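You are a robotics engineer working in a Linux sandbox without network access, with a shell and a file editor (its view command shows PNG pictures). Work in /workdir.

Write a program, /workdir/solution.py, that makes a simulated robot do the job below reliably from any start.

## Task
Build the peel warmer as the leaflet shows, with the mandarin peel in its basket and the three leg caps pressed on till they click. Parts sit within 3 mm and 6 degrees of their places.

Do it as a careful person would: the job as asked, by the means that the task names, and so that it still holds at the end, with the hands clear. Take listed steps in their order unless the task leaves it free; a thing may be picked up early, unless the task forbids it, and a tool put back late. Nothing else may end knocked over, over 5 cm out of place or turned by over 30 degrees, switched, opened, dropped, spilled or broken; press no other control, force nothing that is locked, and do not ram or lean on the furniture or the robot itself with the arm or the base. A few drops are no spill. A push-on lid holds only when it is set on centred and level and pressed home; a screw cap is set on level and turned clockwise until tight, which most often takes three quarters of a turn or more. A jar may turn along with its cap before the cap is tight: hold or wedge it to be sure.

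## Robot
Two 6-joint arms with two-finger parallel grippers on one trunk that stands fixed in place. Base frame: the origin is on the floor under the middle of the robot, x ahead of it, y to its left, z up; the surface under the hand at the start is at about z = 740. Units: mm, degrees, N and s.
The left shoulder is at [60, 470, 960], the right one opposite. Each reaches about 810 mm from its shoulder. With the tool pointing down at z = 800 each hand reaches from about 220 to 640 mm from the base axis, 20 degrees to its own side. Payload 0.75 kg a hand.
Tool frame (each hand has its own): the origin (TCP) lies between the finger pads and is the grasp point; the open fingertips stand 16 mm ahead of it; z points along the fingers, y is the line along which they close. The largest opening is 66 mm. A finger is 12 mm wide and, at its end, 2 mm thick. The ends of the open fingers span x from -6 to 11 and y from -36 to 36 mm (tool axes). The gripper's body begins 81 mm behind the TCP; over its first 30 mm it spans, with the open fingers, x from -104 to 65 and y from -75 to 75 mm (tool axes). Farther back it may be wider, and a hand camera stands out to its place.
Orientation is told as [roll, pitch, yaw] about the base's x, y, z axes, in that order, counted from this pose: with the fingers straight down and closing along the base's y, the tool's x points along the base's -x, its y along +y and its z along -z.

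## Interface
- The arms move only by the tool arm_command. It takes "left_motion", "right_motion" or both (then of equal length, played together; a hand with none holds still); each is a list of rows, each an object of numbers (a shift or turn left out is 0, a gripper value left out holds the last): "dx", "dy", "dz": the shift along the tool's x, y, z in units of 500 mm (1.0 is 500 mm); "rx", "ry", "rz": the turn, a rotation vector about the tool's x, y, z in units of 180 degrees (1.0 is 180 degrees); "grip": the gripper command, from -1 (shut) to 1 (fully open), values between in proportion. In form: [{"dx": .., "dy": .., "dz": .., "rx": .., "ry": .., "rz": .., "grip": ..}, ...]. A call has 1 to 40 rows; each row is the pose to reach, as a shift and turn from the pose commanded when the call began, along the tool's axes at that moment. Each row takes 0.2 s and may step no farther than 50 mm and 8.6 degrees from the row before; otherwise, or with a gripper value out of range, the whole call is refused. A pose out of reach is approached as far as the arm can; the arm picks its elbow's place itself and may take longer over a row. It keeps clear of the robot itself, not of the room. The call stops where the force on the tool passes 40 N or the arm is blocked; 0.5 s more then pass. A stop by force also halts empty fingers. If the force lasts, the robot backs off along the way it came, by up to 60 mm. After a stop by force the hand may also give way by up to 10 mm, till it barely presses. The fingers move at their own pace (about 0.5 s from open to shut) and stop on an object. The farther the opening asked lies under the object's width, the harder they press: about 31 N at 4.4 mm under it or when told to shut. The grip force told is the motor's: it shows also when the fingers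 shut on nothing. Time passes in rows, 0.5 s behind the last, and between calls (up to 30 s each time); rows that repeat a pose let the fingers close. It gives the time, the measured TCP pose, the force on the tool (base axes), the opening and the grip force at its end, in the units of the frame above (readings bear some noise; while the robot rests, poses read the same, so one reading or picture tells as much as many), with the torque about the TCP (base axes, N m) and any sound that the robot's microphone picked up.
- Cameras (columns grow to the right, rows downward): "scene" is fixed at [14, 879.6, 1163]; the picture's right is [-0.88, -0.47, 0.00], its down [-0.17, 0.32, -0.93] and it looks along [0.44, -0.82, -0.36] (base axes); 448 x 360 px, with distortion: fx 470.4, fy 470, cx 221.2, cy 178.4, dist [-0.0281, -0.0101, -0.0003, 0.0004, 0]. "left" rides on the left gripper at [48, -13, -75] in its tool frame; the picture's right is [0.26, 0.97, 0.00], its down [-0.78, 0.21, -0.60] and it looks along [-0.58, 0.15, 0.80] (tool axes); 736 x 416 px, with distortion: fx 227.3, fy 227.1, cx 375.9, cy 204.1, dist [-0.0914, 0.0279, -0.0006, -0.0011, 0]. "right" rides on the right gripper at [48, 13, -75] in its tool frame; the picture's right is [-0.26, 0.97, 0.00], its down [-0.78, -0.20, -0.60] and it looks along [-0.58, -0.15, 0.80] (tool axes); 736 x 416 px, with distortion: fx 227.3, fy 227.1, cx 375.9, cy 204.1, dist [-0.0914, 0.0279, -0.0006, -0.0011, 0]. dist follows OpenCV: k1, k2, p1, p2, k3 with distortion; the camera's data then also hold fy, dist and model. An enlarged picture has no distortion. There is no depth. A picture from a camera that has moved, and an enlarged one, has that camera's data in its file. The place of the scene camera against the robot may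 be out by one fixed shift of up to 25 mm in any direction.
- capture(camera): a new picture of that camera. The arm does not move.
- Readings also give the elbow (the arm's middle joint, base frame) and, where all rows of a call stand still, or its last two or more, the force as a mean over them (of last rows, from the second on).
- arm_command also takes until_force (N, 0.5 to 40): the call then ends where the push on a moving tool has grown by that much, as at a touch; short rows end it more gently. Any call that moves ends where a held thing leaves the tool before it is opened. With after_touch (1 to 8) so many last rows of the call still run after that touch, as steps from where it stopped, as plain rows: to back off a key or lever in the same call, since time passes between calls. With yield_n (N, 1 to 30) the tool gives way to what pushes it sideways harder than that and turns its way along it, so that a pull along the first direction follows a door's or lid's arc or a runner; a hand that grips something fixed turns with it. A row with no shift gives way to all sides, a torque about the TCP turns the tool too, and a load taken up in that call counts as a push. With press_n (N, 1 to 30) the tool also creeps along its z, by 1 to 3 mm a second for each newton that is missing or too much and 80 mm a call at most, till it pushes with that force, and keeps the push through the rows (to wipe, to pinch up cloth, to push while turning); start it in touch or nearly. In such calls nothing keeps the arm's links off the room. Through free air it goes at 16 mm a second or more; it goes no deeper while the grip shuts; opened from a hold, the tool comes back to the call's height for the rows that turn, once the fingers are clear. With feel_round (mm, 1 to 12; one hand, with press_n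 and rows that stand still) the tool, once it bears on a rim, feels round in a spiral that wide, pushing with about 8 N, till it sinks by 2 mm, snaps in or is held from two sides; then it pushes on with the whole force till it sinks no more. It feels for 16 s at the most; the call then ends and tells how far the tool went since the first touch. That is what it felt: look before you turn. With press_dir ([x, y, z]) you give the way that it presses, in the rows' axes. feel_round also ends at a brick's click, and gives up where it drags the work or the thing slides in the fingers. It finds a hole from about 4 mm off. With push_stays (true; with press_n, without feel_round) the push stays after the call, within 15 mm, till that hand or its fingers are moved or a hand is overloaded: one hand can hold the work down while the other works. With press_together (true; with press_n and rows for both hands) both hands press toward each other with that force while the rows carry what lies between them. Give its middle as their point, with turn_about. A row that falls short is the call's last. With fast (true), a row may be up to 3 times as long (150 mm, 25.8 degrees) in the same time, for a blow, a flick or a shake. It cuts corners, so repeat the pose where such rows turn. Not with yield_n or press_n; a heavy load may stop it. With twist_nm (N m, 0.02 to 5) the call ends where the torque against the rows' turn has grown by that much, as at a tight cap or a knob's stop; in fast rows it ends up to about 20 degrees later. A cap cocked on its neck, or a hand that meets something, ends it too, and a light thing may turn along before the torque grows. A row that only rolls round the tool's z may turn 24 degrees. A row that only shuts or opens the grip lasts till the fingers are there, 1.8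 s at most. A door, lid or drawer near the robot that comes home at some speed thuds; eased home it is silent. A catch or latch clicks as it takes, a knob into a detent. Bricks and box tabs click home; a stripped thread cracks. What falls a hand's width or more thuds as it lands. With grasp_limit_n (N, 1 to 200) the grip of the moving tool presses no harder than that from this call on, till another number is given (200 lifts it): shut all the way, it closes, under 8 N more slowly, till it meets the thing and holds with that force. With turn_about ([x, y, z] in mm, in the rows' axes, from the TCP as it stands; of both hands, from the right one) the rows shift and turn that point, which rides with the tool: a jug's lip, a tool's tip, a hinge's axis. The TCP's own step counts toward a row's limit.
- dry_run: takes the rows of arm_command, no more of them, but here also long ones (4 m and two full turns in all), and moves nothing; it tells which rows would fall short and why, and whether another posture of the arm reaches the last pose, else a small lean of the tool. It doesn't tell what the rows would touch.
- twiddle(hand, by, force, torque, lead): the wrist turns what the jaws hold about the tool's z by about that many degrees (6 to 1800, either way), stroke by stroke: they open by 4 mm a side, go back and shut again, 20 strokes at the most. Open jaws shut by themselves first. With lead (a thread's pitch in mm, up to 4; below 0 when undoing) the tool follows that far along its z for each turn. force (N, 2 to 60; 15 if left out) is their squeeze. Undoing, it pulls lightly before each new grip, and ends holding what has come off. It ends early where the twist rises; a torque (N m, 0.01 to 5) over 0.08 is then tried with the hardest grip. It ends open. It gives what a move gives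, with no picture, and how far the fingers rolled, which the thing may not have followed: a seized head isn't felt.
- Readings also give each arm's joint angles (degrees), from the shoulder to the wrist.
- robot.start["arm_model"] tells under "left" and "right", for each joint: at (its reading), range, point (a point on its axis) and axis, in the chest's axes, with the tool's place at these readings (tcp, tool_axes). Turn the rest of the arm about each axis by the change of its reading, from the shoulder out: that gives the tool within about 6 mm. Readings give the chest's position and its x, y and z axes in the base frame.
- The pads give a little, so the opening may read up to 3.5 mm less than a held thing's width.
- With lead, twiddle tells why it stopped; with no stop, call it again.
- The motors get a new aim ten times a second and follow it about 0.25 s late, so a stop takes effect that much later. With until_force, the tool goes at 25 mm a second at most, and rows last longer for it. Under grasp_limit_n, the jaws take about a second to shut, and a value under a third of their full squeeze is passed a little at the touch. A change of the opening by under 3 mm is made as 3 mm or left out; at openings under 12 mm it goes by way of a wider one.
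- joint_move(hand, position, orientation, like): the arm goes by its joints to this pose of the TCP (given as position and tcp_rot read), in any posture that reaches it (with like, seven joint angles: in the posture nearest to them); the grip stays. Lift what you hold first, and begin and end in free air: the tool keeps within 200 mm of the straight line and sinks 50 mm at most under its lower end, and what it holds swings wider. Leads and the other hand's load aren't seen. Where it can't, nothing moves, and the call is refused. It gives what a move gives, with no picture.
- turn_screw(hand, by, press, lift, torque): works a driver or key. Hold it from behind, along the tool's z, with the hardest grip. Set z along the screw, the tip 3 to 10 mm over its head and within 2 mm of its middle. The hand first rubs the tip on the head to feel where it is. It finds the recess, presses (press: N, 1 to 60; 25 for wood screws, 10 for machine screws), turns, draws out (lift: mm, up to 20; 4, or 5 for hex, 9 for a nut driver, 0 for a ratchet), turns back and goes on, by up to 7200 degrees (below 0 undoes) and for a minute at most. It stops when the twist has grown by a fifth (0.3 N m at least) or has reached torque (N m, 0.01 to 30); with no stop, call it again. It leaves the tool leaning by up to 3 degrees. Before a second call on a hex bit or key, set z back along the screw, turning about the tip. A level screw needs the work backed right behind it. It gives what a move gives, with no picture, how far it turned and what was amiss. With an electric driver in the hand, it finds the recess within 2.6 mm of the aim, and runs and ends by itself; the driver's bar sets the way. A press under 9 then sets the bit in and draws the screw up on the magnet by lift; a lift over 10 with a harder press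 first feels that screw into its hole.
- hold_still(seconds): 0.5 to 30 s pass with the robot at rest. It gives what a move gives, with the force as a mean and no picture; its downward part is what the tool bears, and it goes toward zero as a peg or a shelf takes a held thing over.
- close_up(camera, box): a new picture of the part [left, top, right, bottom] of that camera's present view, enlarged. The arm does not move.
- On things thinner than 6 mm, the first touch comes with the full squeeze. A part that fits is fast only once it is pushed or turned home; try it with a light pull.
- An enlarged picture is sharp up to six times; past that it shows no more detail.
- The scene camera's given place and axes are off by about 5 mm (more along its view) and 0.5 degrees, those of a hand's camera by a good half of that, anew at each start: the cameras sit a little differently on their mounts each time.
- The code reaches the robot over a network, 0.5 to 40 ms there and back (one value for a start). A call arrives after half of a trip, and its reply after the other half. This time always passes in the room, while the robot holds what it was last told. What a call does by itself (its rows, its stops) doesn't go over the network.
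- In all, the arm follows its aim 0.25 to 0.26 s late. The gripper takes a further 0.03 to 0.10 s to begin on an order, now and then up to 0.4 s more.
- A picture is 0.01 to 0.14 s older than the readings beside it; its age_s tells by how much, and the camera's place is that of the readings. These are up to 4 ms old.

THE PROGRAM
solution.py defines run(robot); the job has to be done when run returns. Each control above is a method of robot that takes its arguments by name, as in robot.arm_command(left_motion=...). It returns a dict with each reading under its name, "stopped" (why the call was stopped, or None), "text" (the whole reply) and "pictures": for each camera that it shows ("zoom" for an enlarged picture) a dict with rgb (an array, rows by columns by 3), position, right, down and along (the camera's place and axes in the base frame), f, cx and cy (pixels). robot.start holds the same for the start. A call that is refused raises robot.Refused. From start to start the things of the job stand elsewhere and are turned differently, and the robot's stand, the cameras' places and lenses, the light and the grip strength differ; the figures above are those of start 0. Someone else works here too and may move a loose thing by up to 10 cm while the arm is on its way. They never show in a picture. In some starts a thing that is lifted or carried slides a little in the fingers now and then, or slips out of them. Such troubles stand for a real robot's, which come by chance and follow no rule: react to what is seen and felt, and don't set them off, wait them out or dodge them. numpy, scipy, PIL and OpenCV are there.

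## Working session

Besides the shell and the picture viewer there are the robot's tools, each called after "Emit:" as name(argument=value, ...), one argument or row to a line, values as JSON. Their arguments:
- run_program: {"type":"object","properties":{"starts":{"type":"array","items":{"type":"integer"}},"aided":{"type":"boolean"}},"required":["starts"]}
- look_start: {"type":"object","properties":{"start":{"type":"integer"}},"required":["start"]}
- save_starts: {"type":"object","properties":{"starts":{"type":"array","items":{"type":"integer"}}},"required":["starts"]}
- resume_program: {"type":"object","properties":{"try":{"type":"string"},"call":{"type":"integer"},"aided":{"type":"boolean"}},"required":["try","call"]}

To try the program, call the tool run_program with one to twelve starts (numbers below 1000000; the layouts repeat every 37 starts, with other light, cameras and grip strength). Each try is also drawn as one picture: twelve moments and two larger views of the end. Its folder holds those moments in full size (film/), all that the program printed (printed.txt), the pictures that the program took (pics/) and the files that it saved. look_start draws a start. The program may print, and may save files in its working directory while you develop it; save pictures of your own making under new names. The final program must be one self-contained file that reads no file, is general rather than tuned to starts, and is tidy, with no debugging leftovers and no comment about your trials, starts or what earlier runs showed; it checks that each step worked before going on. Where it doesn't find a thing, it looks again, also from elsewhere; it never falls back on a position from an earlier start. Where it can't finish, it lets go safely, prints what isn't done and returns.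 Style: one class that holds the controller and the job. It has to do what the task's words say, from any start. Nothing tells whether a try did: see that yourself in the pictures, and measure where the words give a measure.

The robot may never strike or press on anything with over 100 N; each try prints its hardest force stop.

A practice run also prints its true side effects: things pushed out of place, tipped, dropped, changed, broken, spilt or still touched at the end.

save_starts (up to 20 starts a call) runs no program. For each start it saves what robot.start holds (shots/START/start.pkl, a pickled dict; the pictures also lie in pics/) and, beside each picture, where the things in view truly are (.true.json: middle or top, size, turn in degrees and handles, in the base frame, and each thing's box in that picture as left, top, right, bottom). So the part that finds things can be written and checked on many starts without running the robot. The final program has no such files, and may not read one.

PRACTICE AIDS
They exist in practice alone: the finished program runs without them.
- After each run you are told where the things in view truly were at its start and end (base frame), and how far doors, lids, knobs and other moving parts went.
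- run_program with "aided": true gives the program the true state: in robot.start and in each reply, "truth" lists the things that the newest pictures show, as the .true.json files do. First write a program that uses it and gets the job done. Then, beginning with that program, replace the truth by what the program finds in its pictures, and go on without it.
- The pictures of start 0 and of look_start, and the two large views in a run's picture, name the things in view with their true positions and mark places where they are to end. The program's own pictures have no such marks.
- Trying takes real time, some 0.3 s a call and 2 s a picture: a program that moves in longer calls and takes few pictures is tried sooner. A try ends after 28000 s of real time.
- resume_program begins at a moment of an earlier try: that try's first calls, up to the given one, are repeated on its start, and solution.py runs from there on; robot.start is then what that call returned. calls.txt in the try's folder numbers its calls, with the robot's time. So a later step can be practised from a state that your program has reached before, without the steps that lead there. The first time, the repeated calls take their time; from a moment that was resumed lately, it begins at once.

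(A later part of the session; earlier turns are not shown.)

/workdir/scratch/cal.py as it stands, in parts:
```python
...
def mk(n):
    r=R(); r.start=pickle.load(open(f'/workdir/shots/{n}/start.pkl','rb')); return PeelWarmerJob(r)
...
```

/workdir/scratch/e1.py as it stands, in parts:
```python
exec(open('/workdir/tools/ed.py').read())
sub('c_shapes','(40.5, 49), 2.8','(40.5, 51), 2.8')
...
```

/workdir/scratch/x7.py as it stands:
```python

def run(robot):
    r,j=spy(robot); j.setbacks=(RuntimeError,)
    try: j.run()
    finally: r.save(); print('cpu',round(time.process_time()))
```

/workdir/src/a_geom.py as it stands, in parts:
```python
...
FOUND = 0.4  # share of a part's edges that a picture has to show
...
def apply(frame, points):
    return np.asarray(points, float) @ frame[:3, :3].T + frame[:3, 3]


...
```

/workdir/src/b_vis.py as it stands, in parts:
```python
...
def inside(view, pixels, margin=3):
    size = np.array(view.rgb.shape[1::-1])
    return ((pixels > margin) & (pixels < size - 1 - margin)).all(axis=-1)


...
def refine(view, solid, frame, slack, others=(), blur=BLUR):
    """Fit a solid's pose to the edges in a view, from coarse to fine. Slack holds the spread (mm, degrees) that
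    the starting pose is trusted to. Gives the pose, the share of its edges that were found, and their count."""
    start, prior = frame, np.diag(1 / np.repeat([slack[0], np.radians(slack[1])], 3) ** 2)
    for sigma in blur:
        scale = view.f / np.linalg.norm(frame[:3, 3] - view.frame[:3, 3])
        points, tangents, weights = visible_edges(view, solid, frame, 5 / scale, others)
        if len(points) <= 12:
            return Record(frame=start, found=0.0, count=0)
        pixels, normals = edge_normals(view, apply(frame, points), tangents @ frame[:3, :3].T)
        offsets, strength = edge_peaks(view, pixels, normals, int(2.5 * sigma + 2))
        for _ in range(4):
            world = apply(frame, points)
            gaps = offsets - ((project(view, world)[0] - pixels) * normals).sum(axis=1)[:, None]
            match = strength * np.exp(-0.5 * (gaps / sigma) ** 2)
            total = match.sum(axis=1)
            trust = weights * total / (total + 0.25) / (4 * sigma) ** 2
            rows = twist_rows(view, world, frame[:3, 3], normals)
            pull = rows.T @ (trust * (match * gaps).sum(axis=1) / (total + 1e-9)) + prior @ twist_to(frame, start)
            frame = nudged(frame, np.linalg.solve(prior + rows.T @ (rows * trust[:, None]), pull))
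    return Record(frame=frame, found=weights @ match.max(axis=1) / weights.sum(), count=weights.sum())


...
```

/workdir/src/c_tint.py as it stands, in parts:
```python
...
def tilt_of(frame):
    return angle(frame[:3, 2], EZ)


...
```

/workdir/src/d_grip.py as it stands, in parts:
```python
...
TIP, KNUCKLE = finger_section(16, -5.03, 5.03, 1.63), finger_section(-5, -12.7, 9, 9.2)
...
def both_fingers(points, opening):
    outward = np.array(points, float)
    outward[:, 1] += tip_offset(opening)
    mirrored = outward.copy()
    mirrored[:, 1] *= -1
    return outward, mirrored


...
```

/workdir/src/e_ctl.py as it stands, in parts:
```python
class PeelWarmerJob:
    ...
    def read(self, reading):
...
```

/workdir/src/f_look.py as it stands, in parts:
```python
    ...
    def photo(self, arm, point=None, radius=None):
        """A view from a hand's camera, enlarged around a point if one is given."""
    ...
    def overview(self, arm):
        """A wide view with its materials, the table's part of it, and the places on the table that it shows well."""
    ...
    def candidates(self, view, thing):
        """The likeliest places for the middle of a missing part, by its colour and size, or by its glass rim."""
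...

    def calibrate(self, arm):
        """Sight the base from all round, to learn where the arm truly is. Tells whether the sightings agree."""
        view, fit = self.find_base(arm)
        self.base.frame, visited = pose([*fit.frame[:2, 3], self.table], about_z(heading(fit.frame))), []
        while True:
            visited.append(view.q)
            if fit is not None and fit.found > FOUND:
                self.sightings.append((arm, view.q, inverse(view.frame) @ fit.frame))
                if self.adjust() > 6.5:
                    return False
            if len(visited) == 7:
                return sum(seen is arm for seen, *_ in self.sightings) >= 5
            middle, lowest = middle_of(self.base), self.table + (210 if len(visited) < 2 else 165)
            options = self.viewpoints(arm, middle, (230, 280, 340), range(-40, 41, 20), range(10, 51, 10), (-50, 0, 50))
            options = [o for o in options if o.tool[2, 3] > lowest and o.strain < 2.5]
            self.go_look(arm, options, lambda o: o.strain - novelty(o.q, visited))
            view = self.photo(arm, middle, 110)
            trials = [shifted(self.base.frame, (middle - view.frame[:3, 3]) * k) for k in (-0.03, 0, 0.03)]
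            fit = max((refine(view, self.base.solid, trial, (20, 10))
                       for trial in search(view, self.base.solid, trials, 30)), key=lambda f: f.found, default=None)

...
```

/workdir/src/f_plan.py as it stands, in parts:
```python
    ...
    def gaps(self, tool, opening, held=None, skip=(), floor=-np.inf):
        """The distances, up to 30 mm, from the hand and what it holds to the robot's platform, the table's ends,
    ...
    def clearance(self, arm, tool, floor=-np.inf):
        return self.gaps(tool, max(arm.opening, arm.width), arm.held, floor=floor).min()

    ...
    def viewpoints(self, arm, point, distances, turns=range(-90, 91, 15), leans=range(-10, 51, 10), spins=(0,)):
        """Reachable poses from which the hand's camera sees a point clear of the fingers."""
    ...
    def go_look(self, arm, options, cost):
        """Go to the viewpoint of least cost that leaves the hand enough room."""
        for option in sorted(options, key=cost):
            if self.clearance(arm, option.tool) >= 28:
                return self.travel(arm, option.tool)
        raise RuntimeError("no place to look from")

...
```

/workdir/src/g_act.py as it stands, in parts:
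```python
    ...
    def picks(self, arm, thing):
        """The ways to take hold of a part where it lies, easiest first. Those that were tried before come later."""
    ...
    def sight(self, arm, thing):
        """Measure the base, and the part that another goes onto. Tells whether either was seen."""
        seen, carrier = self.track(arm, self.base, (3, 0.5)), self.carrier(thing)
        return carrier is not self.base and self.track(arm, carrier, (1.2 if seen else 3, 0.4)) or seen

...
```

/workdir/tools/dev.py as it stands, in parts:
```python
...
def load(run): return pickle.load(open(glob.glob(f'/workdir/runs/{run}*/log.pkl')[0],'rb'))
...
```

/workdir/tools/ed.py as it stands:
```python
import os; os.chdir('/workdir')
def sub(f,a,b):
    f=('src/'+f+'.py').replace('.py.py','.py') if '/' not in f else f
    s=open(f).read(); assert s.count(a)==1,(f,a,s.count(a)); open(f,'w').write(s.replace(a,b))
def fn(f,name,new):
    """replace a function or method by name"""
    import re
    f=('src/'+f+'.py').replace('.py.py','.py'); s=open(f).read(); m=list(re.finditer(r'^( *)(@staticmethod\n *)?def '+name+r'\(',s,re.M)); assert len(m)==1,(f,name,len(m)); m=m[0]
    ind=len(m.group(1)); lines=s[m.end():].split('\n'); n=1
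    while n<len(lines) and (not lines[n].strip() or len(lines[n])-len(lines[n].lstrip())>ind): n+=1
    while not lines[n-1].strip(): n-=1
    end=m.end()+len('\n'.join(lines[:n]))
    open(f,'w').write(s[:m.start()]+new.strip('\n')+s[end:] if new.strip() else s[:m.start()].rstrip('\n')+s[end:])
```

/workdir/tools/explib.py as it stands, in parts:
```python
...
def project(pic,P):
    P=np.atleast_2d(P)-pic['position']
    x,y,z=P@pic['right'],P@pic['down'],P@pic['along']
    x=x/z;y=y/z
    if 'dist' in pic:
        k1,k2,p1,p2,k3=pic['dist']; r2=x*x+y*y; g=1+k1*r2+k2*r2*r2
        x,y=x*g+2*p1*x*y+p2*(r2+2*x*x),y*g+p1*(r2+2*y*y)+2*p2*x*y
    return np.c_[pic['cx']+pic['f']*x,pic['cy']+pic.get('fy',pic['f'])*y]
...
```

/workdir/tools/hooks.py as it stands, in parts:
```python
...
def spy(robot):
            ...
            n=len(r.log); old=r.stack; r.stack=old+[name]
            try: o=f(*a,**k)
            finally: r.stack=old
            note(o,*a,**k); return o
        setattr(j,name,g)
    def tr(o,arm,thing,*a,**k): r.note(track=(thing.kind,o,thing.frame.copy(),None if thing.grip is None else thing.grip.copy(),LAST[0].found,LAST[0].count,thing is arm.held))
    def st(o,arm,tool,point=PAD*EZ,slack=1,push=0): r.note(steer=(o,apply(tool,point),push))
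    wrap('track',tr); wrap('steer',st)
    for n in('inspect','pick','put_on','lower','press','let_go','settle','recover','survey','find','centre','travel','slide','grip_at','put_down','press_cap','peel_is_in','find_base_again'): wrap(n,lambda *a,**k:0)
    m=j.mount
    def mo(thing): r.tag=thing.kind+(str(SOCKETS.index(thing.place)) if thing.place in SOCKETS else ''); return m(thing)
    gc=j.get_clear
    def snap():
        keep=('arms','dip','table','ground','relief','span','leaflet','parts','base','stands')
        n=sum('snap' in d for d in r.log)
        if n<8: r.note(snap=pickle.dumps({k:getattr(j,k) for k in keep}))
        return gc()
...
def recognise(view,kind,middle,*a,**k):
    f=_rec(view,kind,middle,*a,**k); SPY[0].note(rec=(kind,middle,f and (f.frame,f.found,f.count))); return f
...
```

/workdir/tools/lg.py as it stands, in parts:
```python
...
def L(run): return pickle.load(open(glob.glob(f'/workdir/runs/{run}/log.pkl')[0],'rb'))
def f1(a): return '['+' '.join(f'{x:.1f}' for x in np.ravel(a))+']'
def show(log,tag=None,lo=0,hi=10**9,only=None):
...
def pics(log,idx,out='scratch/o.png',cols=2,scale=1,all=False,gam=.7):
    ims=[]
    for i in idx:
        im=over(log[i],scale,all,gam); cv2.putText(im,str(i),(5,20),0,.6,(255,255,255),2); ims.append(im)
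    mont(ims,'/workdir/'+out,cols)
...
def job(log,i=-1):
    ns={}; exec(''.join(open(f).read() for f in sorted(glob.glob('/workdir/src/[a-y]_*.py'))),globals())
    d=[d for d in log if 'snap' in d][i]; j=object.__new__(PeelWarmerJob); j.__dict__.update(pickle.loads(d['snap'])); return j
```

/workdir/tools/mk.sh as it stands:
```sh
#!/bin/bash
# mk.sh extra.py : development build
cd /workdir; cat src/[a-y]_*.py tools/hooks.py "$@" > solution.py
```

```bash
cd /workdir; cat > /tmp/e.py <<'EOF'
exec(open('/workdir/tools/ed.py').read())
fn('f_look','find_base','''
    def spot_base(self, arm, point, distance):
        """Look for the base round a point of the table. Gives the view and the fit, if it is there."""
        self.go_look(arm, self.viewpoints(arm, point, (distance,)), lambda o: o.strain + 5 * o.sight[2])
        self.base.frame = None
        for place in self.candidates(self.overview(arm), self.base):
            view = self.photo(arm, place, 130)
            fit = recognise(view, "base", place, 30, depths=(0.92, 0.96, 1, 1.04, 1.08))
            if fit is not None and fit.found > FOUND:
                return view, fit
        return None, None

    def find_base(self, arm, distance):
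        """Look for the base before the arm's errors are known. Look straight at it if the view cuts it off."""
        for x, y in ((490, 0), (400, 0), (580, 0), (490, 150), (490, -150)):
            view, fit = self.spot_base(arm, np.array([x, y, self.table]), distance)
            if fit and not inside(view, project(view, apply(fit.frame, self.base.solid.hull))[0]).all():
                view, fit = self.spot_base(arm, np.r_[fit.frame[:2, 3], self.table], distance)
            if fit:
                return view, fit
        raise RuntimeError("the base is not to be seen")
''')
sub('f_look','def calibrate(self, arm):','def calibrate(self, arm, distance):')
sub('f_look','view, fit = self.find_base(arm)\n','view, fit = self.find_base(arm, distance)\n')
sub('f_look','''        for _ in range(4):
            if all(self.calibrate(arm) for arm''','''        for distance in (380, 340, 400, 360, 320):
            if all(self.calibrate(arm, distance) for arm''')
EOF
python3 /tmp/e.py; cat scratch/cal.py | head -30; cat tools/lg.py | head -60
```

```text
exec(open('/workdir/tools/lg.py').read())
exec(''.join(open(f).read() for f in sorted(glob.glob('/workdir/src/[a-y]_*.py'))),globals())
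class R: Refused=KeyError
def mk(n):
    r=R(); r.start=pickle.load(open(f'/workdir/shots/{n}/start.pkl','rb')); return PeelWarmerJob(r)
_ls=least_squares; FIT=[None]
def least_squares(*a,**k): FIT[0]=_ls(*a,**k); return FIT[0]
if __name__=='__main__':
  for run,rounds in (('050_start25',((16,18),(21,23,25),(28,30,32,34),(37,39,41))),):
    log=L(run)
    for idx in rounds:
        j=mk(25); arm=j.arms['left']
        for i in idx:
            d=log[i]; v=vw(d,camera_at(arm,d['q'],arm.trim)); v.fingers=finger_hulls(d['tool'],d['op'])
            if 'rec' in d:
                fit=Record(frame=d['rec'][2][0],found=d['rec'][2][1],count=d['rec'][2][2]); j.base.frame=pose([*fit.frame[:2,3],j.table],about_z(heading(fit.frame)))
            else:
                middle=middle_of(j.base)
                trials=[shifted(j.base.frame,(middle-v.frame[:3,3])*k) for k in (-.03,0,.03)]
                fit=max((refine(v,j.base.solid,t,(20,10)) for t in search(v,j.base.solid,trials,30)),key=lambda f:f.found)
            s=f'{i} {f1(fit.frame[:3,3])} ax{f1(np.degrees(fit.frame[:2,2]))} h{heading(fit.frame):.1f} f{fit.found:.2f} n{fit.count:.0f}'
            if fit.found>FOUND:
                j.sightings.append((arm,d['q'],inverse(v.frame)@fit.frame)); m=j.adjust(); s+=f' misfit {m:.1f} at {np.abs(FIT[0].fun).argmax()} nfev {FIT[0].nfev} trim{f1(arm.trim)} T{j.table:.1f}'
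            print(s)
        print()
exec(open('/workdir/tools/dev.py').read())
def L(run): return pickle.load(open(glob.glob(f'/workdir/runs/{run}/log.pkl')[0],'rb'))
def f1(a): return '['+' '.join(f'{x:.1f}' for x in np.ravel(a))+']'
def show(log,tag=None,lo=0,hi=10**9,only=None):
    for i,d in enumerate(log):
        if not lo<=i<=hi or (tag and not d['tag'].startswith(tag)): continue
        st='/'.join(d['stack'][-3:])
        if only and only not in '/'.join(d['stack']): continue
        s=f"{i} {d.get('time',0):.0f} {d['call'][:5]} {st}"
        h=d.get('h')
        if 'steer' in d: s+=f" miss{f1(d['steer'][0])} tz{d['steer'][1][2]:.1f} F{f1(d[h+'_ft_force'])}"+(f" push{d['steer'][2]}" if d['steer'][2] else '')
        elif 'track' in d:
            k,ok,fr,gr,fo,co,he=d['track']; s+=f" {k} {ok} {f1(fr[:3,3])} ax{f1(np.degrees(fr[:2,2]))} f{fo:.2f} n{co:.0f}"+(f" grip{f1(gr[:3,3])} gax{f1(np.degrees(gr[:3,2]))}" if he else '')
        elif 'rec' in d:
            k,m,r=d['rec']; s+=f" rec {k} "+(f"{f1(r[0][:3,3])} tilt{tilt_of(r[0]):.0f} f{r[1]:.2f}" if r else 'None')
        elif 'aim' in d: s+=f" at{f1(apply(d['tool'],PAD*EZ))} w{d[h+'_gripper_width']:.1f} F{f1(d[h+'_ft_force'])}"
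        if d.get('stopped'): s+=' STOP '+d['stopped'][:60]
        if d.get('heard'): s+=' HEARD '+str(d['heard'])
        if d.get('say'): s+=' SAY '+str(d['say'])
        print(s)
def over(d,scale=1,all=False,gam=.7):
    v=vw(d); v.rgb=(255*(v.rgb/255)**gam).astype(np.uint8)
    if 'op' in d: v.fingers=finger_hulls(d['tool'],d['op'])
    items=[]
    if 'track' in d: items.append((compound([(SHAPES[k],h) for k,h in d['asm']]) if d['track'][0]=='base' and 'asm' in d else SHAPES[d['track'][0]],d['track'][2]))
    if 'rec' in d and d['rec'][2]: items.append((SHAPES[d['rec'][0]],d['rec'][2][0]))
    if all or not items: items+=[(SHAPES[k],T,(255,0,255)) for k,T in d['things'] if T is not None]
    return draw(v,items,scale)
def pics(log,idx,out='scratch/o.png',cols=2,scale=1,all=False,gam=.7):
    ims=[]
    for i in idx:
        im=over(log[i],scale,all,gam); cv2.putText(im,str(i),(5,20),0,.6,(255,255,255),2); ims.append(im)
    mont(ims,'/workdir/'+out,cols)
def joints(log,idx):
    for i in idx:
        d=log[i]
        if 'aims' not in d: continue
        D=np.degrees; a0=d['aims'][0]; g=lambda a:' '.join(f'{x:5.2f}' for x in D(a)[1:5])
        print(i,'da',g(d['aim']-a0),'|dq',g(d['q']-d['q0']),'|e',g(d['aim']-d['q']), f1(d['steer'][0]) if 'steer' in d else '')

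def job(log,i=-1):
    ns={}; exec(''.join(open(f).read() for f in sorted(glob.glob('/workdir/src/[a-y]_*.py'))),globals())
    d=[d for d in log if 'snap' in d][i]; j=object.__new__(PeelWarmerJob); j.__dict__.update(pickle.loads(d['snap'])); return j
```

```bash
cd /workdir; cat > scratch/cal3.py <<'EOF'
__name__='x'
exec(open('/workdir/scratch/cal.py').read())
import json
P=[]
for p in glob.glob('/workdir/shots/*/pics/*scene.true.json')+glob.glob('/workdir/shots/*/*scene.true.json'):
    t=json.load(open(p))
    t=t if isinstance(t,list) else t.get('things',t)
    for th in t:
        if 'base' in th['name']: P.append(th.get('middle') or th.get('top'))
P=np.array(P); print(len(P),P.min(0),P.max(0))
j=mk(25)
for d in (380,340,400,360,320):
    row=[]
    for x in (360,400,490,580,620):
        for y in (-170,0,170):
            row.append(min(sum(j.clearance(a,o.tool)>=28 for o in j.viewpoints(a,np.array([x,y,740.]),(d,))) for a in j.arms.values()))
    print(d,row)
EOF
python3 scratch/cal3.py
```

```text
Traceback (most recent call last):
  File "/workdir/scratch/cal3.py", line 10, in <module>
    P=np.array(P); print(len(P),P.min(0),P.max(0))
                                ~~~~~^^^
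TypeError: '<=' not supported between instances of 'NoneType' and 'NoneType'
```

```bash
cd /workdir; f=$(ls shots/25/pics/*scene.true.json shots/25/*scene.true.json 2>/dev/null| head -1); head -c 700 $f
```

```text
{"time_s": 0.0, "things": [{"name": "peel warmer base", "centre": [412.0, 25.0, 755.0], "size": [160.0, 160.0, 30.0], "yaw": 95.0, "tilt": 0, "foot_top_z": [740.0, 770.0], "box": [181, 197, 258, 234]}, {"name": "tealight holder", "centre": [281.0, 164.0, 752.0], "size": [48.0, 47.0, 12.0], "yaw": 31.0, "tilt": 14, "foot_top_z": [738.0, 766.0], "box": [254, 240, 283, 260]}, {"name": "tealight", "centre": [372.0, 313.0, 756.0], "size": [38.0, 38.0, 16.0], "yaw": -104.0, "tilt": 0, "foot_top_z": [748.0, 764.0], "box": [174, 268, 201, 290]}, {"name": "glass chimney", "centre": [331.0, 427.0, 774.0], "size": [58.0, 58.0, 52.0], "yaw": -71.0, "tilt": 0, "foot_top_z": [748.0, 800.0], "box": [160, 2
```

```bash
cd /workdir; sed -i "s/th.get('middle') or th.get('top')/th['centre']/" scratch/cal3.py; python3 scratch/cal3.py
```

```text
37 [410. -87. 755.] [588.  72. 755.]
380 [np.int64(24), np.int64(52), np.int64(24), np.int64(22), np.int64(43), np.int64(22), np.int64(17), np.int64(35), np.int64(17), np.int64(10), np.int64(25), np.int64(10), np.int64(9), np.int64(19), np.int64(9)]
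340 [np.int64(23), np.int64(63), np.int64(23), np.int64(20), np.int64(51), np.int64(20), np.int64(15), np.int64(36), np.int64(15), np.int64(10), np.int64(25), np.int64(10), np.int64(8), np.int64(19), np.int64(8)]
400 [np.int64(24), np.int64(48), np.int64(24), np.int64(22), np.int64(43), np.int64(22), np.int64(17), np.int64(34), np.int64(17), np.int64(11), np.int64(24), np.int64(11), np.int64(10), np.int64(20), np.int64(10)]
360 [np.int64(23), np.int64(54), np.int64(23), np.int64(22), np.int64(47), np.int64(22), np.int64(16), np.int64(36), np.int64(16), np.int64(10), np.int64(25), np.int64(10), np.int64(8), np.int64(19), np.int64(8)]
320 [np.int64(23), np.int64(69), np.int64(23), np.int64(19), np.int64(53), np.int64(19), np.int64(14), np.int64(36), np.int64(14), np.int64(8), np.int64(24), np.int64(9), np.int64(8), np.int64(18), np.int64(8)]
```

```bash
cd /workdir; python3 tools/final.py scratch/final.py; bash tools/mk.sh scratch/x7.py; python3 -c "import ast;ast.parse(open('solution.py').read())"; grep -n "find_base\|calibrate" tools/hooks.py; df -h /workdir | tail -1
```

```text
1920 lines
38:    for n in('inspect','pick','put_on','lower','press','let_go','settle','recover','survey','find','centre','travel','slide','grip_at','put_down','press_cap','peel_is_in','find_base_again'): wrap(n,lambda *a,**k:0)
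/dev/vda        252G  3.8G   78G   5% /
```

Emit:
run_program(
  starts=[25,62,8],
)

```text
start 25: the program ran to its end; ended at 1072 s after 928 calls; force stops 0; side effects: none; picture: runs/052_start25/film.png
truly, at the start (base frame, mm): peel warmer base middle [412.0, 25.0, 755.0], turned 95.0 degrees; tealight holder middle [281.0, 164.0, 752.0], turned 31.0 degrees; tealight middle [372.0, 313.0, 756.0], turned -104.0 degrees; glass chimney middle [331.0, 427.0, 774.0], turned -71.0 degrees; brass leg middle [415.0, 165.0, 807.0], turned -90.0 degrees; brass leg middle [480.0, 165.0, 807.0], turned -90.0 degrees; brass leg middle [545.0, 165.0, 807.0], turned -90.0 degrees; pot ring middle [489.0, 325.0, 759.0], turned -90.0 degrees; copper pot middle [524.0, -146.0, 776.0], turned 99.0 degrees; steeping basket middle [555.0, -303.0, 772.0], turned 8.0 degrees; mandarin peel middle [387.0, -412.0, 756.0], turned -35.0 degrees; copper lid middle [294.0, -304.0, 764.0], turned -128.0 degrees; leg cap middle [413.0, -166.0, 757.0], turned -93.0 degrees; leg cap middle [395.0, -355.0, 757.0], turned -171.0 degrees; leg cap middle [448.0, -376.0, 757.0], turned -112.0 degrees; peel warmer parts board middle [435.0, -250.0, 744.0], turned -90.0 degrees
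truly, at the end (base frame, mm): peel warmer base middle [412.0, 25.0, 755.0], turned 95.0 degrees; tealight holder middle [412.0, 25.0, 758.0], turned 132.0 degrees; tealight middle [411.0, 24.0, 767.0], turned 175.0 degrees; glass chimney middle [411.0, 25.0, 778.0], turned 161.0 degrees; brass leg middle [447.0, -27.0, 812.0], turned 158.0 degrees; brass leg middle [439.0, 81.0, 812.0], turned -108.0 degrees; brass leg middle [350.0, 19.0, 812.0], turned -109.0 degrees; pot ring middle [417.0, 17.0, 856.0], turned -145.0 degrees; copper pot middle [412.0, 24.0, 850.0], turned 66.0 degrees; steeping basket middle [412.0, 23.0, 867.0], turned 59.0 degrees; copper lid middle [412.0, 24.0, 898.0], turned 164.0 degrees; leg cap middle [447.0, -27.0, 869.0], turned 54.0 degrees; leg cap middle [439.0, 81.0, 869.0], turned -59.0 degrees; leg cap middle [350.0, 19.0, 869.0], turned -139.0 degrees; peel warmer parts board middle [435.0, 280.0, 753.0], turned -90.0 degrees; peel warmer parts board middle [435.0, -250.0, 744.0], turned -90.0 degrees
The peel warmer is built.
cpu 139

start 62: the program ran to its end; ended at 1109 s after 1019 calls; force stops 0; side effects: none; picture: runs/052_start62/film.png
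truly, at the start (base frame, mm): peel warmer base middle [412.0, 25.0, 755.0], turned 95.0 degrees; tealight holder middle [281.0, 164.0, 752.0], turned 31.0 degrees; tealight middle [372.0, 313.0, 756.0], turned -104.0 degrees; glass chimney middle [331.0, 427.0, 774.0], turned -71.0 degrees; brass leg middle [415.0, 165.0, 807.0], turned -90.0 degrees; brass leg middle [480.0, 165.0, 807.0], turned -90.0 degrees; brass leg middle [545.0, 165.0, 807.0], turned -90.0 degrees; pot ring middle [489.0, 325.0, 759.0], turned -90.0 degrees; copper pot middle [524.0, -146.0, 776.0], turned 99.0 degrees; steeping basket middle [555.0, -303.0, 772.0], turned 8.0 degrees; mandarin peel middle [387.0, -412.0, 756.0], turned -35.0 degrees; copper lid middle [294.0, -304.0, 764.0], turned -128.0 degrees; leg cap middle [413.0, -166.0, 757.0], turned -93.0 degrees; leg cap middle [395.0, -355.0, 757.0], turned -171.0 degrees; leg cap middle [448.0, -376.0, 757.0], turned -112.0 degrees; peel warmer parts board middle [435.0, 280.0, 753.0], turned -90.0 degrees
truly, at the end (base frame, mm): peel warmer base middle [412.0, 25.0, 755.0], turned 95.0 degrees; tealight holder middle [413.0, 24.0, 758.0], turned 131.0 degrees; tealight middle [413.0, 24.0, 767.0], turned -124.0 degrees; glass chimney middle [412.0, 25.0, 778.0], turned -31.0 degrees; brass leg middle [447.0, -27.0, 811.0], turned 155.0 degrees; brass leg middle [439.0, 80.0, 811.0], turned -107.0 degrees; brass leg middle [350.0, 19.0, 812.0], turned -121.0 degrees; pot ring middle [417.0, 17.0, 856.0], turned -145.0 degrees; copper pot middle [411.0, 24.0, 850.0], turned 67.0 degrees; steeping basket middle [411.0, 24.0, 867.0], turned -26.0 degrees; copper lid middle [411.0, 24.0, 898.0], turned 164.0 degrees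; leg cap middle [447.0, -27.0, 869.0], turned 54.0 degrees; leg cap middle [439.0, 81.0, 869.0], turned -59.0 degrees; leg cap middle [350.0, 19.0, 869.0], turned -132.0 degrees; peel warmer parts board middle [435.0, 280.0, 753.0], turned -90.0 degrees; peel warmer parts board middle [435.0, -250.0, 744.0], turned -90.0 degrees
The peel warmer is built.
cpu 142

start 8: the program ran to its end; ended at 1040 s after 921 calls; force stops 1, the hardest at 42 N; side effects: none; picture: runs/052_start8/film.png
truly, at the start (base frame, mm): peel warmer base middle [410.0, -40.0, 755.0], turned -95.0 degrees; tealight holder middle [283.0, 110.0, 754.0], turned -88.0 degrees; tealight middle [286.0, 183.0, 756.0], turned 90.0 degrees; glass chimney middle [307.0, 366.0, 774.0], turned 20.0 degrees; brass leg middle [367.0, 113.0, 807.0], turned -88.0 degrees; brass leg middle [432.0, 116.0, 807.0], turned -88.0 degrees; brass leg middle [497.0, 118.0, 807.0], turned -88.0 degrees; pot ring middle [436.0, 276.0, 759.0], turned -88.0 degrees; copper pot middle [460.0, -208.0, 776.0], turned -90.0 degrees; steeping basket middle [541.0, -332.0, 771.0], turned 119.0 degrees; mandarin peel middle [279.0, -405.0, 758.0], turned 28.0 degrees; copper lid middle [292.0, -268.0, 764.0], turned -99.0 degrees; leg cap middle [432.0, -353.0, 757.0], turned -24.0 degrees; leg cap middle [273.0, -465.0, 751.0], turned -118.0 degrees; leg cap middle [334.0, -382.0, 757.0], turned -29.0 degrees; peel warmer parts board middle [385.0, -300.0, 744.0], turned -90.0 degrees
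truly, at the end (base frame, mm): peel warmer base middle [410.0, -40.0, 755.0], turned -95.0 degrees; tealight holder middle [410.0, -40.0, 758.0], turned -8.0 degrees; tealight middle [411.0, -40.0, 767.0], turned 170.0 degrees; glass chimney middle [410.0, -39.0, 778.0], turned 62.0 degrees; brass leg middle [472.0, -46.0, 811.0], turned -105.0 degrees; brass leg middle [375.0, -91.0, 811.0], turned 162.0 degrees; brass leg middle [385.0, 16.0, 811.0], turned -91.0 degrees; pot ring middle [405.0, -48.0, 856.0], turned 145.0 degrees; copper pot middle [410.0, -41.0, 850.0], turned -93.0 degrees; steeping basket middle [410.0, -40.0, 866.0], turned 175.0 degrees; copper lid middle [411.0, -40.0, 897.0], turned -174.0 degrees; leg cap middle [375.0, -91.0, 869.0], turned 45.0 degrees; leg cap middle [472.0, -46.0, 869.0], turned -77.0 degrees; leg cap middle [385.0, 16.0, 869.0], turned 136.0 degrees; peel warmer parts board middle [392.0, -303.0, 744.0], turned -88.0 degrees; peel warmer parts board middle [383.0, 229.0, 753.0], turned -88.0 degrees
leg cap: stopped in row 1 (right hand): the force on the tool passed its limit at 42 N (the readings are from after the stop); the commanded pose is now the measured one
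The peel warmer is built.
cpu 123
```

```bash
cd /workdir; cat > /tmp/a.py <<'EOF'
exec(open('/workdir/tools/lg.py').read())
log=L('052_start8')
k=[i for i,d in enumerate(log) if d.get('stopped')]
print(k)
for i in k: show(log,lo=i-22,hi=i+14)
EOF
python3 /tmp/a.py
```

```text
[463]
441 527 arm_c put_on/let_go at[360.6 -49.6 860.3] w18.7 F[4.4 -6.4 1.9]
442 528 arm_c put_on/let_go/steer miss[-2.2 1.8 -4.0] tz866.1 F[-5.3 9.2 -1.9]
443 530 arm_c put_on/let_go/slide at[353.6 -30.2 915.5] w18.7 F[4.3 -6.7 -2.3]
444 0 close track base True [407.2 -40.4 739.4] ax[0.0 -0.2] f0.57 n441
445 0 close track ring True [406.9 -40.1 852.2] ax[0.1 -0.3] f0.67 n356
446 534 arm_c inspect/travel at[290.5 470.2 1027.6] w18.7 F[4.4 0.1 2.0]
447 536 arm_c inspect/travel at[231.9 -475.1 956.9] w22.0 F[3.4 -0.4 3.0]
448 538 arm_c inspect/survey at[232.3 -475.8 957.1] w0.0 F[2.9 -0.5 3.1]
449 0 captu inspect/survey
450 0 close inspect rec cap [273.8 -462.4 741.5] tilt21 f0.63
451 541 arm_c pick/grip_at at[232.1 -475.4 956.6] w32.0 F[3.2 0.1 0.7]
452 546 arm_c pick/grip_at/travel
453 547 arm_c pick/grip_at/travel at[285.0 -472.7 809.1] w32.0 F[-4.5 0.2 2.6]
454 0 close pick/grip_at/track cap True [273.4 -462.5 742.9] ax[-7.5 -19.8] f0.73 n175
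455 549 arm_c pick/grip_at/slide at[277.7 -470.1 775.1] w32.0 F[0.4 0.5 2.1]
456 0 close pick/grip_at/track cap True [273.6 -462.3 742.9] ax[-7.7 -19.8] f0.64 n179
457 550 arm_c pick/grip_at/steer miss[0.5 -0.5 0.3] tz765.6 F[1.3 -0.7 3.2]
458 551 arm_c pick/grip_at/steer miss[-1.3 -0.1 0.8] tz757.7 F[0.6 -1.5 3.9]
459 552 arm_c pick/grip_at/steer miss[-0.7 0.4 -0.3] tz752.8 F[2.0 -0.5 1.6]
460 553 arm_c grip_at/settle/steer miss[-0.9 -0.0 0.2] tz750.8 F[-0.8 -0.7 3.0]
461 554 arm_c grip_at/settle/steer miss[-1.0 -0.0 0.0] tz750.8 F[-1.1 -1.5 6.3]
462 555 arm_c grip_at/settle/steer miss[-0.8 -0.1 -0.2] tz750.8 F[-1.2 -2.7 10.1]
463 556 arm_c pick/grip_at STOP stopped in row 1 (right hand): the force on the tool passed 
464 557 arm_c recover at[272.1 -462.1 754.4] w9.0 F[-1.3 1.0 10.4]
465 559 arm_c recover/slide at[281.8 -467.9 796.4] w10.1 F[-1.1 0.4 -5.7]
466 560 joint recover
467 564 arm_c inspect/travel
468 567 arm_c inspect/travel at[234.4 -531.3 948.5] w10.1 F[1.2 -0.4 -4.3]
469 568 arm_c inspect/survey at[234.4 -531.6 948.9] w0.0 F[0.3 -0.6 -3.1]
470 0 captu inspect/survey
471 0 close inspect/survey rec cap [271.6 -460.7 747.9] tilt116 f0.21
472 0 close inspect/survey rec cap [258.5 -487.9 739.9] tilt0 f0.68
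473 0 close inspect rec cap [258.8 -487.6 739.0] tilt0 f0.68
474 574 arm_c pick/grip_at at[234.9 -532.6 950.5] w32.0 F[0.6 0.7 -2.0]
475 578 arm_c pick/grip_at/travel at[269.7 -489.2 806.8] w32.0 F[1.2 0.1 3.1]
476 0 close pick/grip_at/track cap True [258.4 -488.6 740.1] ax[0.1 -0.2] f0.78 n158
477 580 arm_c pick/grip_at/slide at[264.0 -488.6 774.0] w32.0 F[1.4 -0.4 3.9]
```

View /workdir/runs/052_start8/film.png

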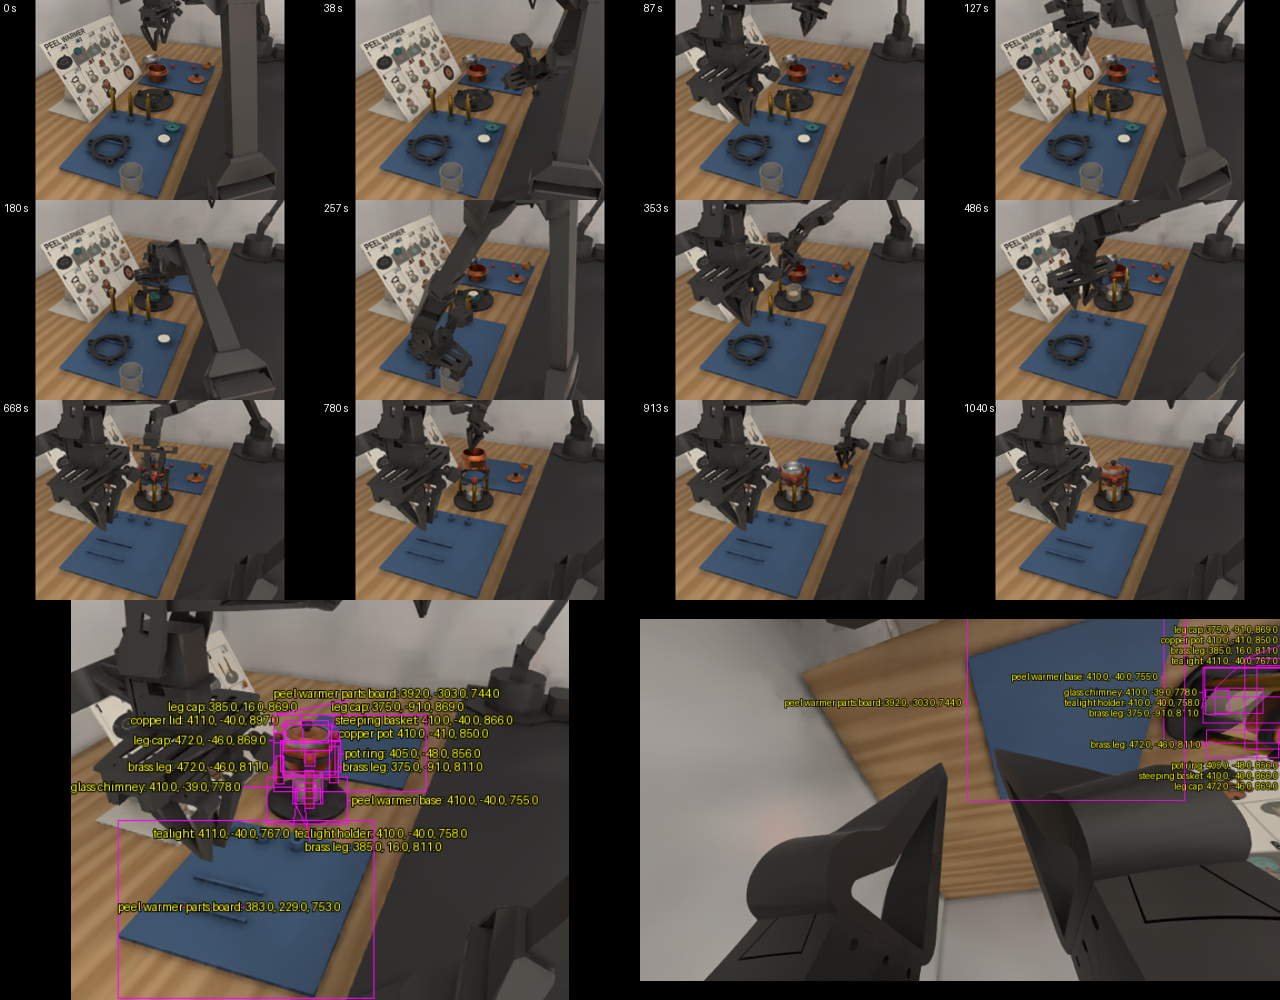

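```bash
cd /workdir; cat > /tmp/a.py <<'EOF'
exec(open('/workdir/tools/lg.py').read())
log=L('052_start8')
pics(log,[450,454,456,473])
EOF
python3 /tmp/a.py; cat src/d_grip.py src/c_shapes.py
```

```text
# ---- The gripper

def finger_section(z, x_low, x_high, thickness):
    """Corners of a finger's cross-section, with y counted outward from the pad at the tip. The pads toe in."""
    inner = 0.102 * (16 - z)
    return [(x, y, z) for x in (x_low, x_high) for y in (inner, inner + thickness)]


def block(x, y, z):
    return [(a, b, c) for a in x for b in y for c in z]


def cloud(corners, spacing):
    """Points over the outside of a body between two four-cornered sections."""
    first, second = np.reshape(corners, (2, 2, 2, 3)).astype(float)
    counts = [int(np.ceil(np.linalg.norm(d, axis=-1).max() / spacing)) + 1
              for d in (second - first, np.r_[first[1] - first[0], second[1] - second[0]], second[:, 1] - second[:, 0])]
    u, v, w = (g.reshape(-1, 1) for g in np.meshgrid(*(np.linspace(0, 1, n) for n in counts)))
    box = first[..., None, :] * (1 - u) + second[..., None, :] * u
    side = box[0] * (1 - v) + box[1] * v
    points = (side[0] * (1 - w) + side[1] * w)[(np.c_[u, v, w] % 1 == 0).any(axis=1)]
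    return np.c_[points, np.full(len(points), 0.3 * spacing)]


TIP, KNUCKLE = finger_section(16, -5.03, 5.03, 1.63), finger_section(-5, -12.7, 9, 9.2)
WAIST, BULGE = finger_section(-33, -23, 14.3, 18.8), finger_section(-44, -27, 22, 23.5)
ROOT, SLIDER = finger_section(-56, -28, 22, 25), finger_section(-76, -23, 16, 23)
FINGER = np.r_[cloud(TIP + KNUCKLE, 3) - [0, 0, 0, 0.9], cloud(KNUCKLE + WAIST, 7), cloud(BULGE + SLIDER, 14)]
BODY = np.concatenate([cloud(block(*box), 16) for box in (
    ((-23, 18), (-78, 78), (-76, -105)), ((22, 60), (-22, 22), (-70, -92)), ((-104, -30), (-26, 26), (-90, -130)),
    ((-26, 26), (-26, 26), (-110, -230)))])


def tip_offset(opening):
    return max(0.0, opening / 2 - 0.1)


def both_fingers(points, opening):
    outward = np.array(points, float)
    outward[:, 1] += tip_offset(opening)
    mirrored = outward.copy()
    mirrored[:, 1] *= -1
    return outward, mirrored


def finger_hulls(tool, opening, margin=1.0):
    """The fingers as convex bodies that hide things from the hand's camera."""
    return [ConvexHull(apply(tool, corners)).equations - [0, 0, 0, margin]
            for piece in (TIP + WAIST, WAIST + BULGE + ROOT + SLIDER) for corners in both_fingers(piece, opening)]


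def finger_wire(opening, eye):
    """The straight edges of both fingers that the hand's camera sees."""
    ends = [(TIP[0], TIP[2]), (TIP[0], WAIST[0]), (TIP[2], WAIST[2]), (TIP[3], WAIST[3])]
    ends += [((-1.33, 1.8, -1.55), prong) for prong in ((5.25, 5.35, -36.3), (-17.8, 6.4, -46.6))]
    points, tangents = [], []
    for a, b in np.array(ends, float):
        steps = np.arange(0.5, np.linalg.norm(b - a), 0.8)[:, None]
        for side, sign in zip(both_fingers(a + steps * unit(b - a), opening), (1, -1)):
            points.append(side)
            tangents.append(np.tile(unit(b - a) * [1, sign, 1], (len(side), 1)))
    points, tangents = np.concatenate(points), np.concatenate(tangents)
    seen = ~np.any([hidden_by_hull(hull, points, eye) for hull in finger_hulls(np.eye(4), opening, -0.15)], axis=0)
    return Record(wire=(points[seen], tangents[seen], np.ones(seen.sum())), members=(), radius=25.0, height=20.0)


def distance_to(solid, frame, points):
    """Signed distances from points to a solid."""
    local = apply(inverse(frame), points)
    ox, oy, r0, z0, r1, z1 = solid.faces.T[:6]
    dr, dz = r1 - r0, z1 - z0
    u, w = np.hypot(local[:, :1] - ox, local[:, 1:2] - oy) - r0, local[:, 2:] - z0
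    along = np.clip((u * dr + w * dz) / (dr * dr + dz * dz), 0, 1)
    distance = np.hypot(u - along * dr, w - along * dz).min(axis=1)
    beneath = ((u >= 0) != (u >= dr)) & ((u * dz - w * dr) * dr > 0)
    return np.where((beneath * np.sign(dr)).sum(axis=1) < 0, -distance, distance)


# ---- The kit

AXIS = [(0, 0)]
SOCKETS = [(62 * np.cos(a), 62 * np.sin(a)) for a in np.radians([0, 120, 240])]
SHAPES = {
    "base": shape((AXIS, [(0, 0), (79.8, 0), (79.8, 10, .3), (78.2, 12, .3), (0, 12)]),
                  (SOCKETS, [(5.1, 12), (11.9, 12, .3), (10.4, 30, .7), (6, 30, .5), (5.1, 28.6, .7)]),
                  (AXIS, [(0, 12), (3.6, 12, .5), (3.6, 15.6), (2.5, 17.5), (0, 17.5)]),
                  (AXIS, [(29.9, 12), (33.8, 12), (33.8, 15.2), (32.8, 16.2), (30.9, 16.2), (29.9, 15.2)])),
    "holder": shape((AXIS, [(4.5, 1.3), (5.6, 0, .5), (23.5, 0), (24, .6), (24, 12, .4), (21, 12, .5), (20, 11, .5),
                            (20, 7, .3), (4.5, 7, 1)])),
    "tealight": shape((AXIS, [(0, 0), (18, 0), (19, 1), (19, 15.2), (18.75, 16, 1), (0, 16)])),
    "chimney": shape((AXIS, [(25.9, 0, 1), (29, 0, 1), (29, 52.1, 1), (25.9, 52.1, 1)]), clear=True),
    "leg": shape((AXIS, [(0, 0), (3.8, 0, .5), (4.9, 1.4, .5), (4.9, 18), (7.5, 18, .7), (7.5, 99.8, 1), (4, 99.8, .5),
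                         (4, 116.6, .7), (1.9, 119, .7), (0, 119)])),
    "stand": shape((AXIS, [(5.1, 0), (13.5, 0), (11, 18, .5), (5.1, 18, .5)])),
    "ring": shape((AXIS, [(43.1, 0, .3), (54.15, 0), (54.15, 8, .5), (44, 8, .3), (43.1, 7.1, .3)]),
                  (SOCKETS, [(4.8, 1.3), (5.9, 0), (10.65, 0), (10.65, 8, .3), (4.8, 8, .8)])),
    "cap": shape((AXIS, [(4.15, 1, .7), (5.15, 0, .5), (7, 0, .3), (9, 2.9, .3), (9, 11, .5), (7, 15, .5), (3, 18, .5),
                         (0, 18), (0, 13), (4.15, 13)])),
    "pot": shape((AXIS, [(0, 0), (36.8, 0), (41.9, 4.1), (41.9, 38.2), (50, 38.2, .3), (50, 40.8, .7), (41.9, 40.8, .3),
                         (41.9, 56, 1), (39.1, 56, 1), (39.1, 2.7, .4), (0, 2.7)])),
    "basket": shape((AXIS, [(0, 0), (28.9, 0), (30.3, 2.5), (30.3, 23.8), (38.3, 30.8), (38.3, 36.2), (43, 36.2),
                            (43, 49, 1), (40.3, 49, 1), (40.3, 38.8, .3), (35.1, 38.8, .7), (35.1, 31, .7),
                            (28.1, 24, .7), (28.1, 2), (0, 2)])),
    "peel": shape((AXIS, [(12.5, 0), (15.3, 0), (17.4, 5), (18, 10), (17.4, 15), (15.3, 20, 1), (12.5, 20, 1),
                          (15, 10)])),
    "lid": shape((AXIS, [(0, 0), (38.7, 0), (39.6, 1.1), (39.6, 5.7, 1), (26.2, 11.8, .4), (5.8, 14.6), (5.8, 20),
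                         (7.9, 20), (10, 22), (10, 30.9, .5), (8, 33, .5), (0, 33)])),
}


def part(name, materials, hold, width, squeeze, mate, seat, entry, entered):
    return Record(name=name, materials=materials, hold=hold, width=width, squeeze=squeeze, mate=mate, seat=seat,
                  entry=entry, entered=entered, gap=min(7, (66 - width) / 2))


# In the leaflet's order. Where the fingers hold a part (radius, height), its width there and the squeeze it bears;
# the part that it goes onto and the height of its seat; how far above the seat it first meets anything, and how far
# above the seat it is surely on its way in.
PARTS = {
    "base": part("base", ["black"], (0, 25), 22, 200, None, 0, 0, 0),
    "holder": part("tealight holder", ["teal"], (0, 11), 48, 20, "base", 12, 6, 2.5),
    "tealight": part("tealight", ["white"], (0, 13.5), 38, 8, "holder", 19, 5, 2.5),
    "chimney": part("glass chimney", ["grey", "white"], (0, 42), 58, 15, "base", 12, 24, 2.2),
    "leg": part("leg", ["brass", "orange"], (0, 82), 15, 200, "base", 12, 18, 9),
    "ring": part("pot ring", ["black"], (48.5, 7.5), 11.3, 200, "base", 112, 19, 8),
    "cap": part("leg cap", ["red"], (0, 8.5), 18, 200, "ring", 120, 11, 7),
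    "pot": part("copper pot", ["copper"], (40.5, 51), 2.8, 200, "ring", 81.8, 38, 10),
    "basket": part("steeping basket", ["grey", "white"], (41.6, 47), 2.7, 200, "pot", 101.6, 36, 3),
    "peel": part("mandarin peel", ["orange", "copper"], (0, 13), 34, 4, "basket", 103.6, 47, 7),
    "lid": part("copper lid", ["copper"], (0, 27), 20, 200, "basket", 140.4, 9, 4),
}
```

View /workdir/scratch/o.png

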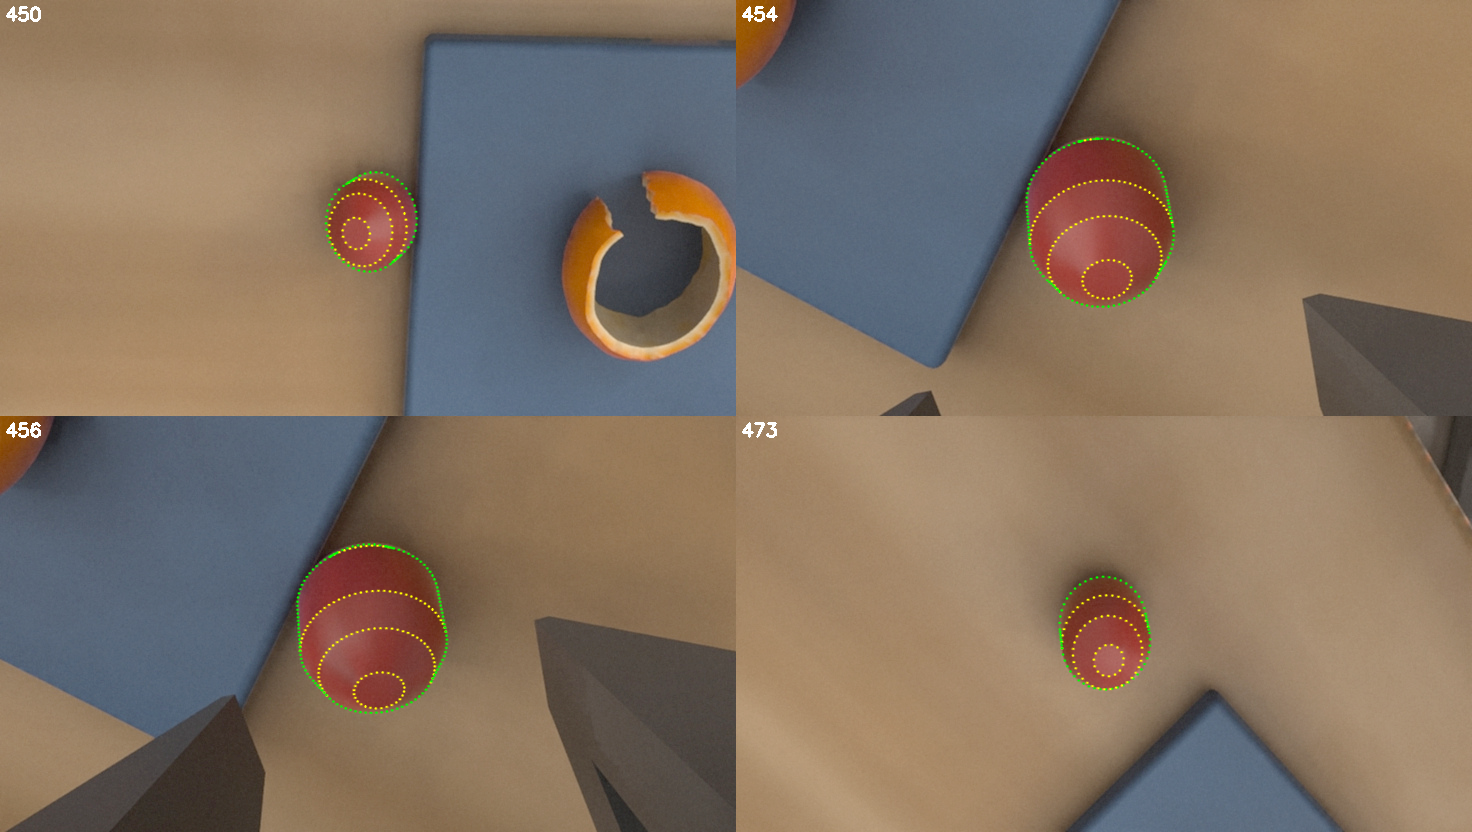

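```bash
cd /workdir; cat > /tmp/a.py <<'EOF'
exec(open('/workdir/tools/lg.py').read())
log=L('052_start8')
print([i for i,d in enumerate(log) if 'snap' in d])
sn=[i for i,d in enumerate(log) if 'snap' in d]
k=max(n for n,i in enumerate(sn) if i<=463)
j=job(log,k); print(sn[k])
cap=min([t for t in j.parts if t.kind=='cap' and t.frame is not None],key=lambda t:t.frame[0,3]); print(f1(cap.frame[:3,3]),tilt_of(cap.frame),j.dip,j.table)
d=log[462]; tool=d['tool']; print(f1(tool[:3,3]),f1(tool[:3,1]),f1(tool[:3,2]))
cap.frame=log[456]['track'][2]
for op in (32,28,24,20,18): 
    print(op,f1(j.gaps(tool,op,skip=[cap])), [f1(apply(tool,p).min(0)[2:]) for p in both_fingers(TIP,op)])
arm=j.arms['right']
for o in j.picks(arm,cap)[:12]:
    t=cap.frame@o.hold; print(o.lean,o.azimuth,round(o.cost,1),f1(j.gaps(t,32,skip=[cap])[2:3]),f1(j.gaps(t,18,skip=[cap])[2:3]))
EOF
python3 /tmp/a.py; grep -n "def grasp" -A22 src/d_kin.py
```

```text
[463]
463
[273.6 -462.3 742.9] 21.776832509283697 4.247982363022743 739.6126918689922
[273.1 -466.7 761.5] [0.7 -0.7 -0.2] [-0.1 0.1 -1.0]
32 [10.4 30.0 5.1 30.0 19.1] ['[742.7]', '[748.5]']
28 [10.4 30.0 4.7 30.0 19.9] ['[743.0]', '[748.1]']
24 [10.4 30.0 4.4 30.0 20.8] ['[743.3]', '[747.8]']
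20 [10.4 30.0 4.1 30.0 21.6] ['[743.7]', '[747.4]']
18 [10.4 30.0 3.9 30.0 22.0] ['[743.9]', '[747.2]']
-20 135 2.3 [5.7] [4.6]
-20 120 2.4 [4.4] [4.9]
-20 105 2.6 [3.5] [5.0]
-20 150 2.6 [5.4] [4.1]
-20 90 2.9 [3.0] [4.8]
-20 75 2.9 [2.9] [5.0]
-10 105 3.4 [4.2] [5.7]
-10 120 3.4 [5.0] [5.5]
20 300 3.5 [4.4] [4.9]
-20 60 3.7 [3.3] [5.6]
-10 135 3.8 [5.6] [4.9]
40 315 3.8 [4.5] [3.4]
136:def grasp(kind, lean, side, azimuth, lying=False):
137-    """The tool's pose in a part's frame: across the part, or on its wall at one side."""
138-    radius, height = PARTS[kind].hold
139-    if lying and kind != "leg" and not radius:
140-        height = min(height, 0.4 * SHAPES[kind].height)
141-    return pose(rotation=about_z(azimuth)) @ pose([0, side * radius, height], leaning(0, lean)) @ pose(-PAD * EZ)
142-
143-
144-def backed(tool, distance):
145-    return tool @ pose(-distance * EZ)
```

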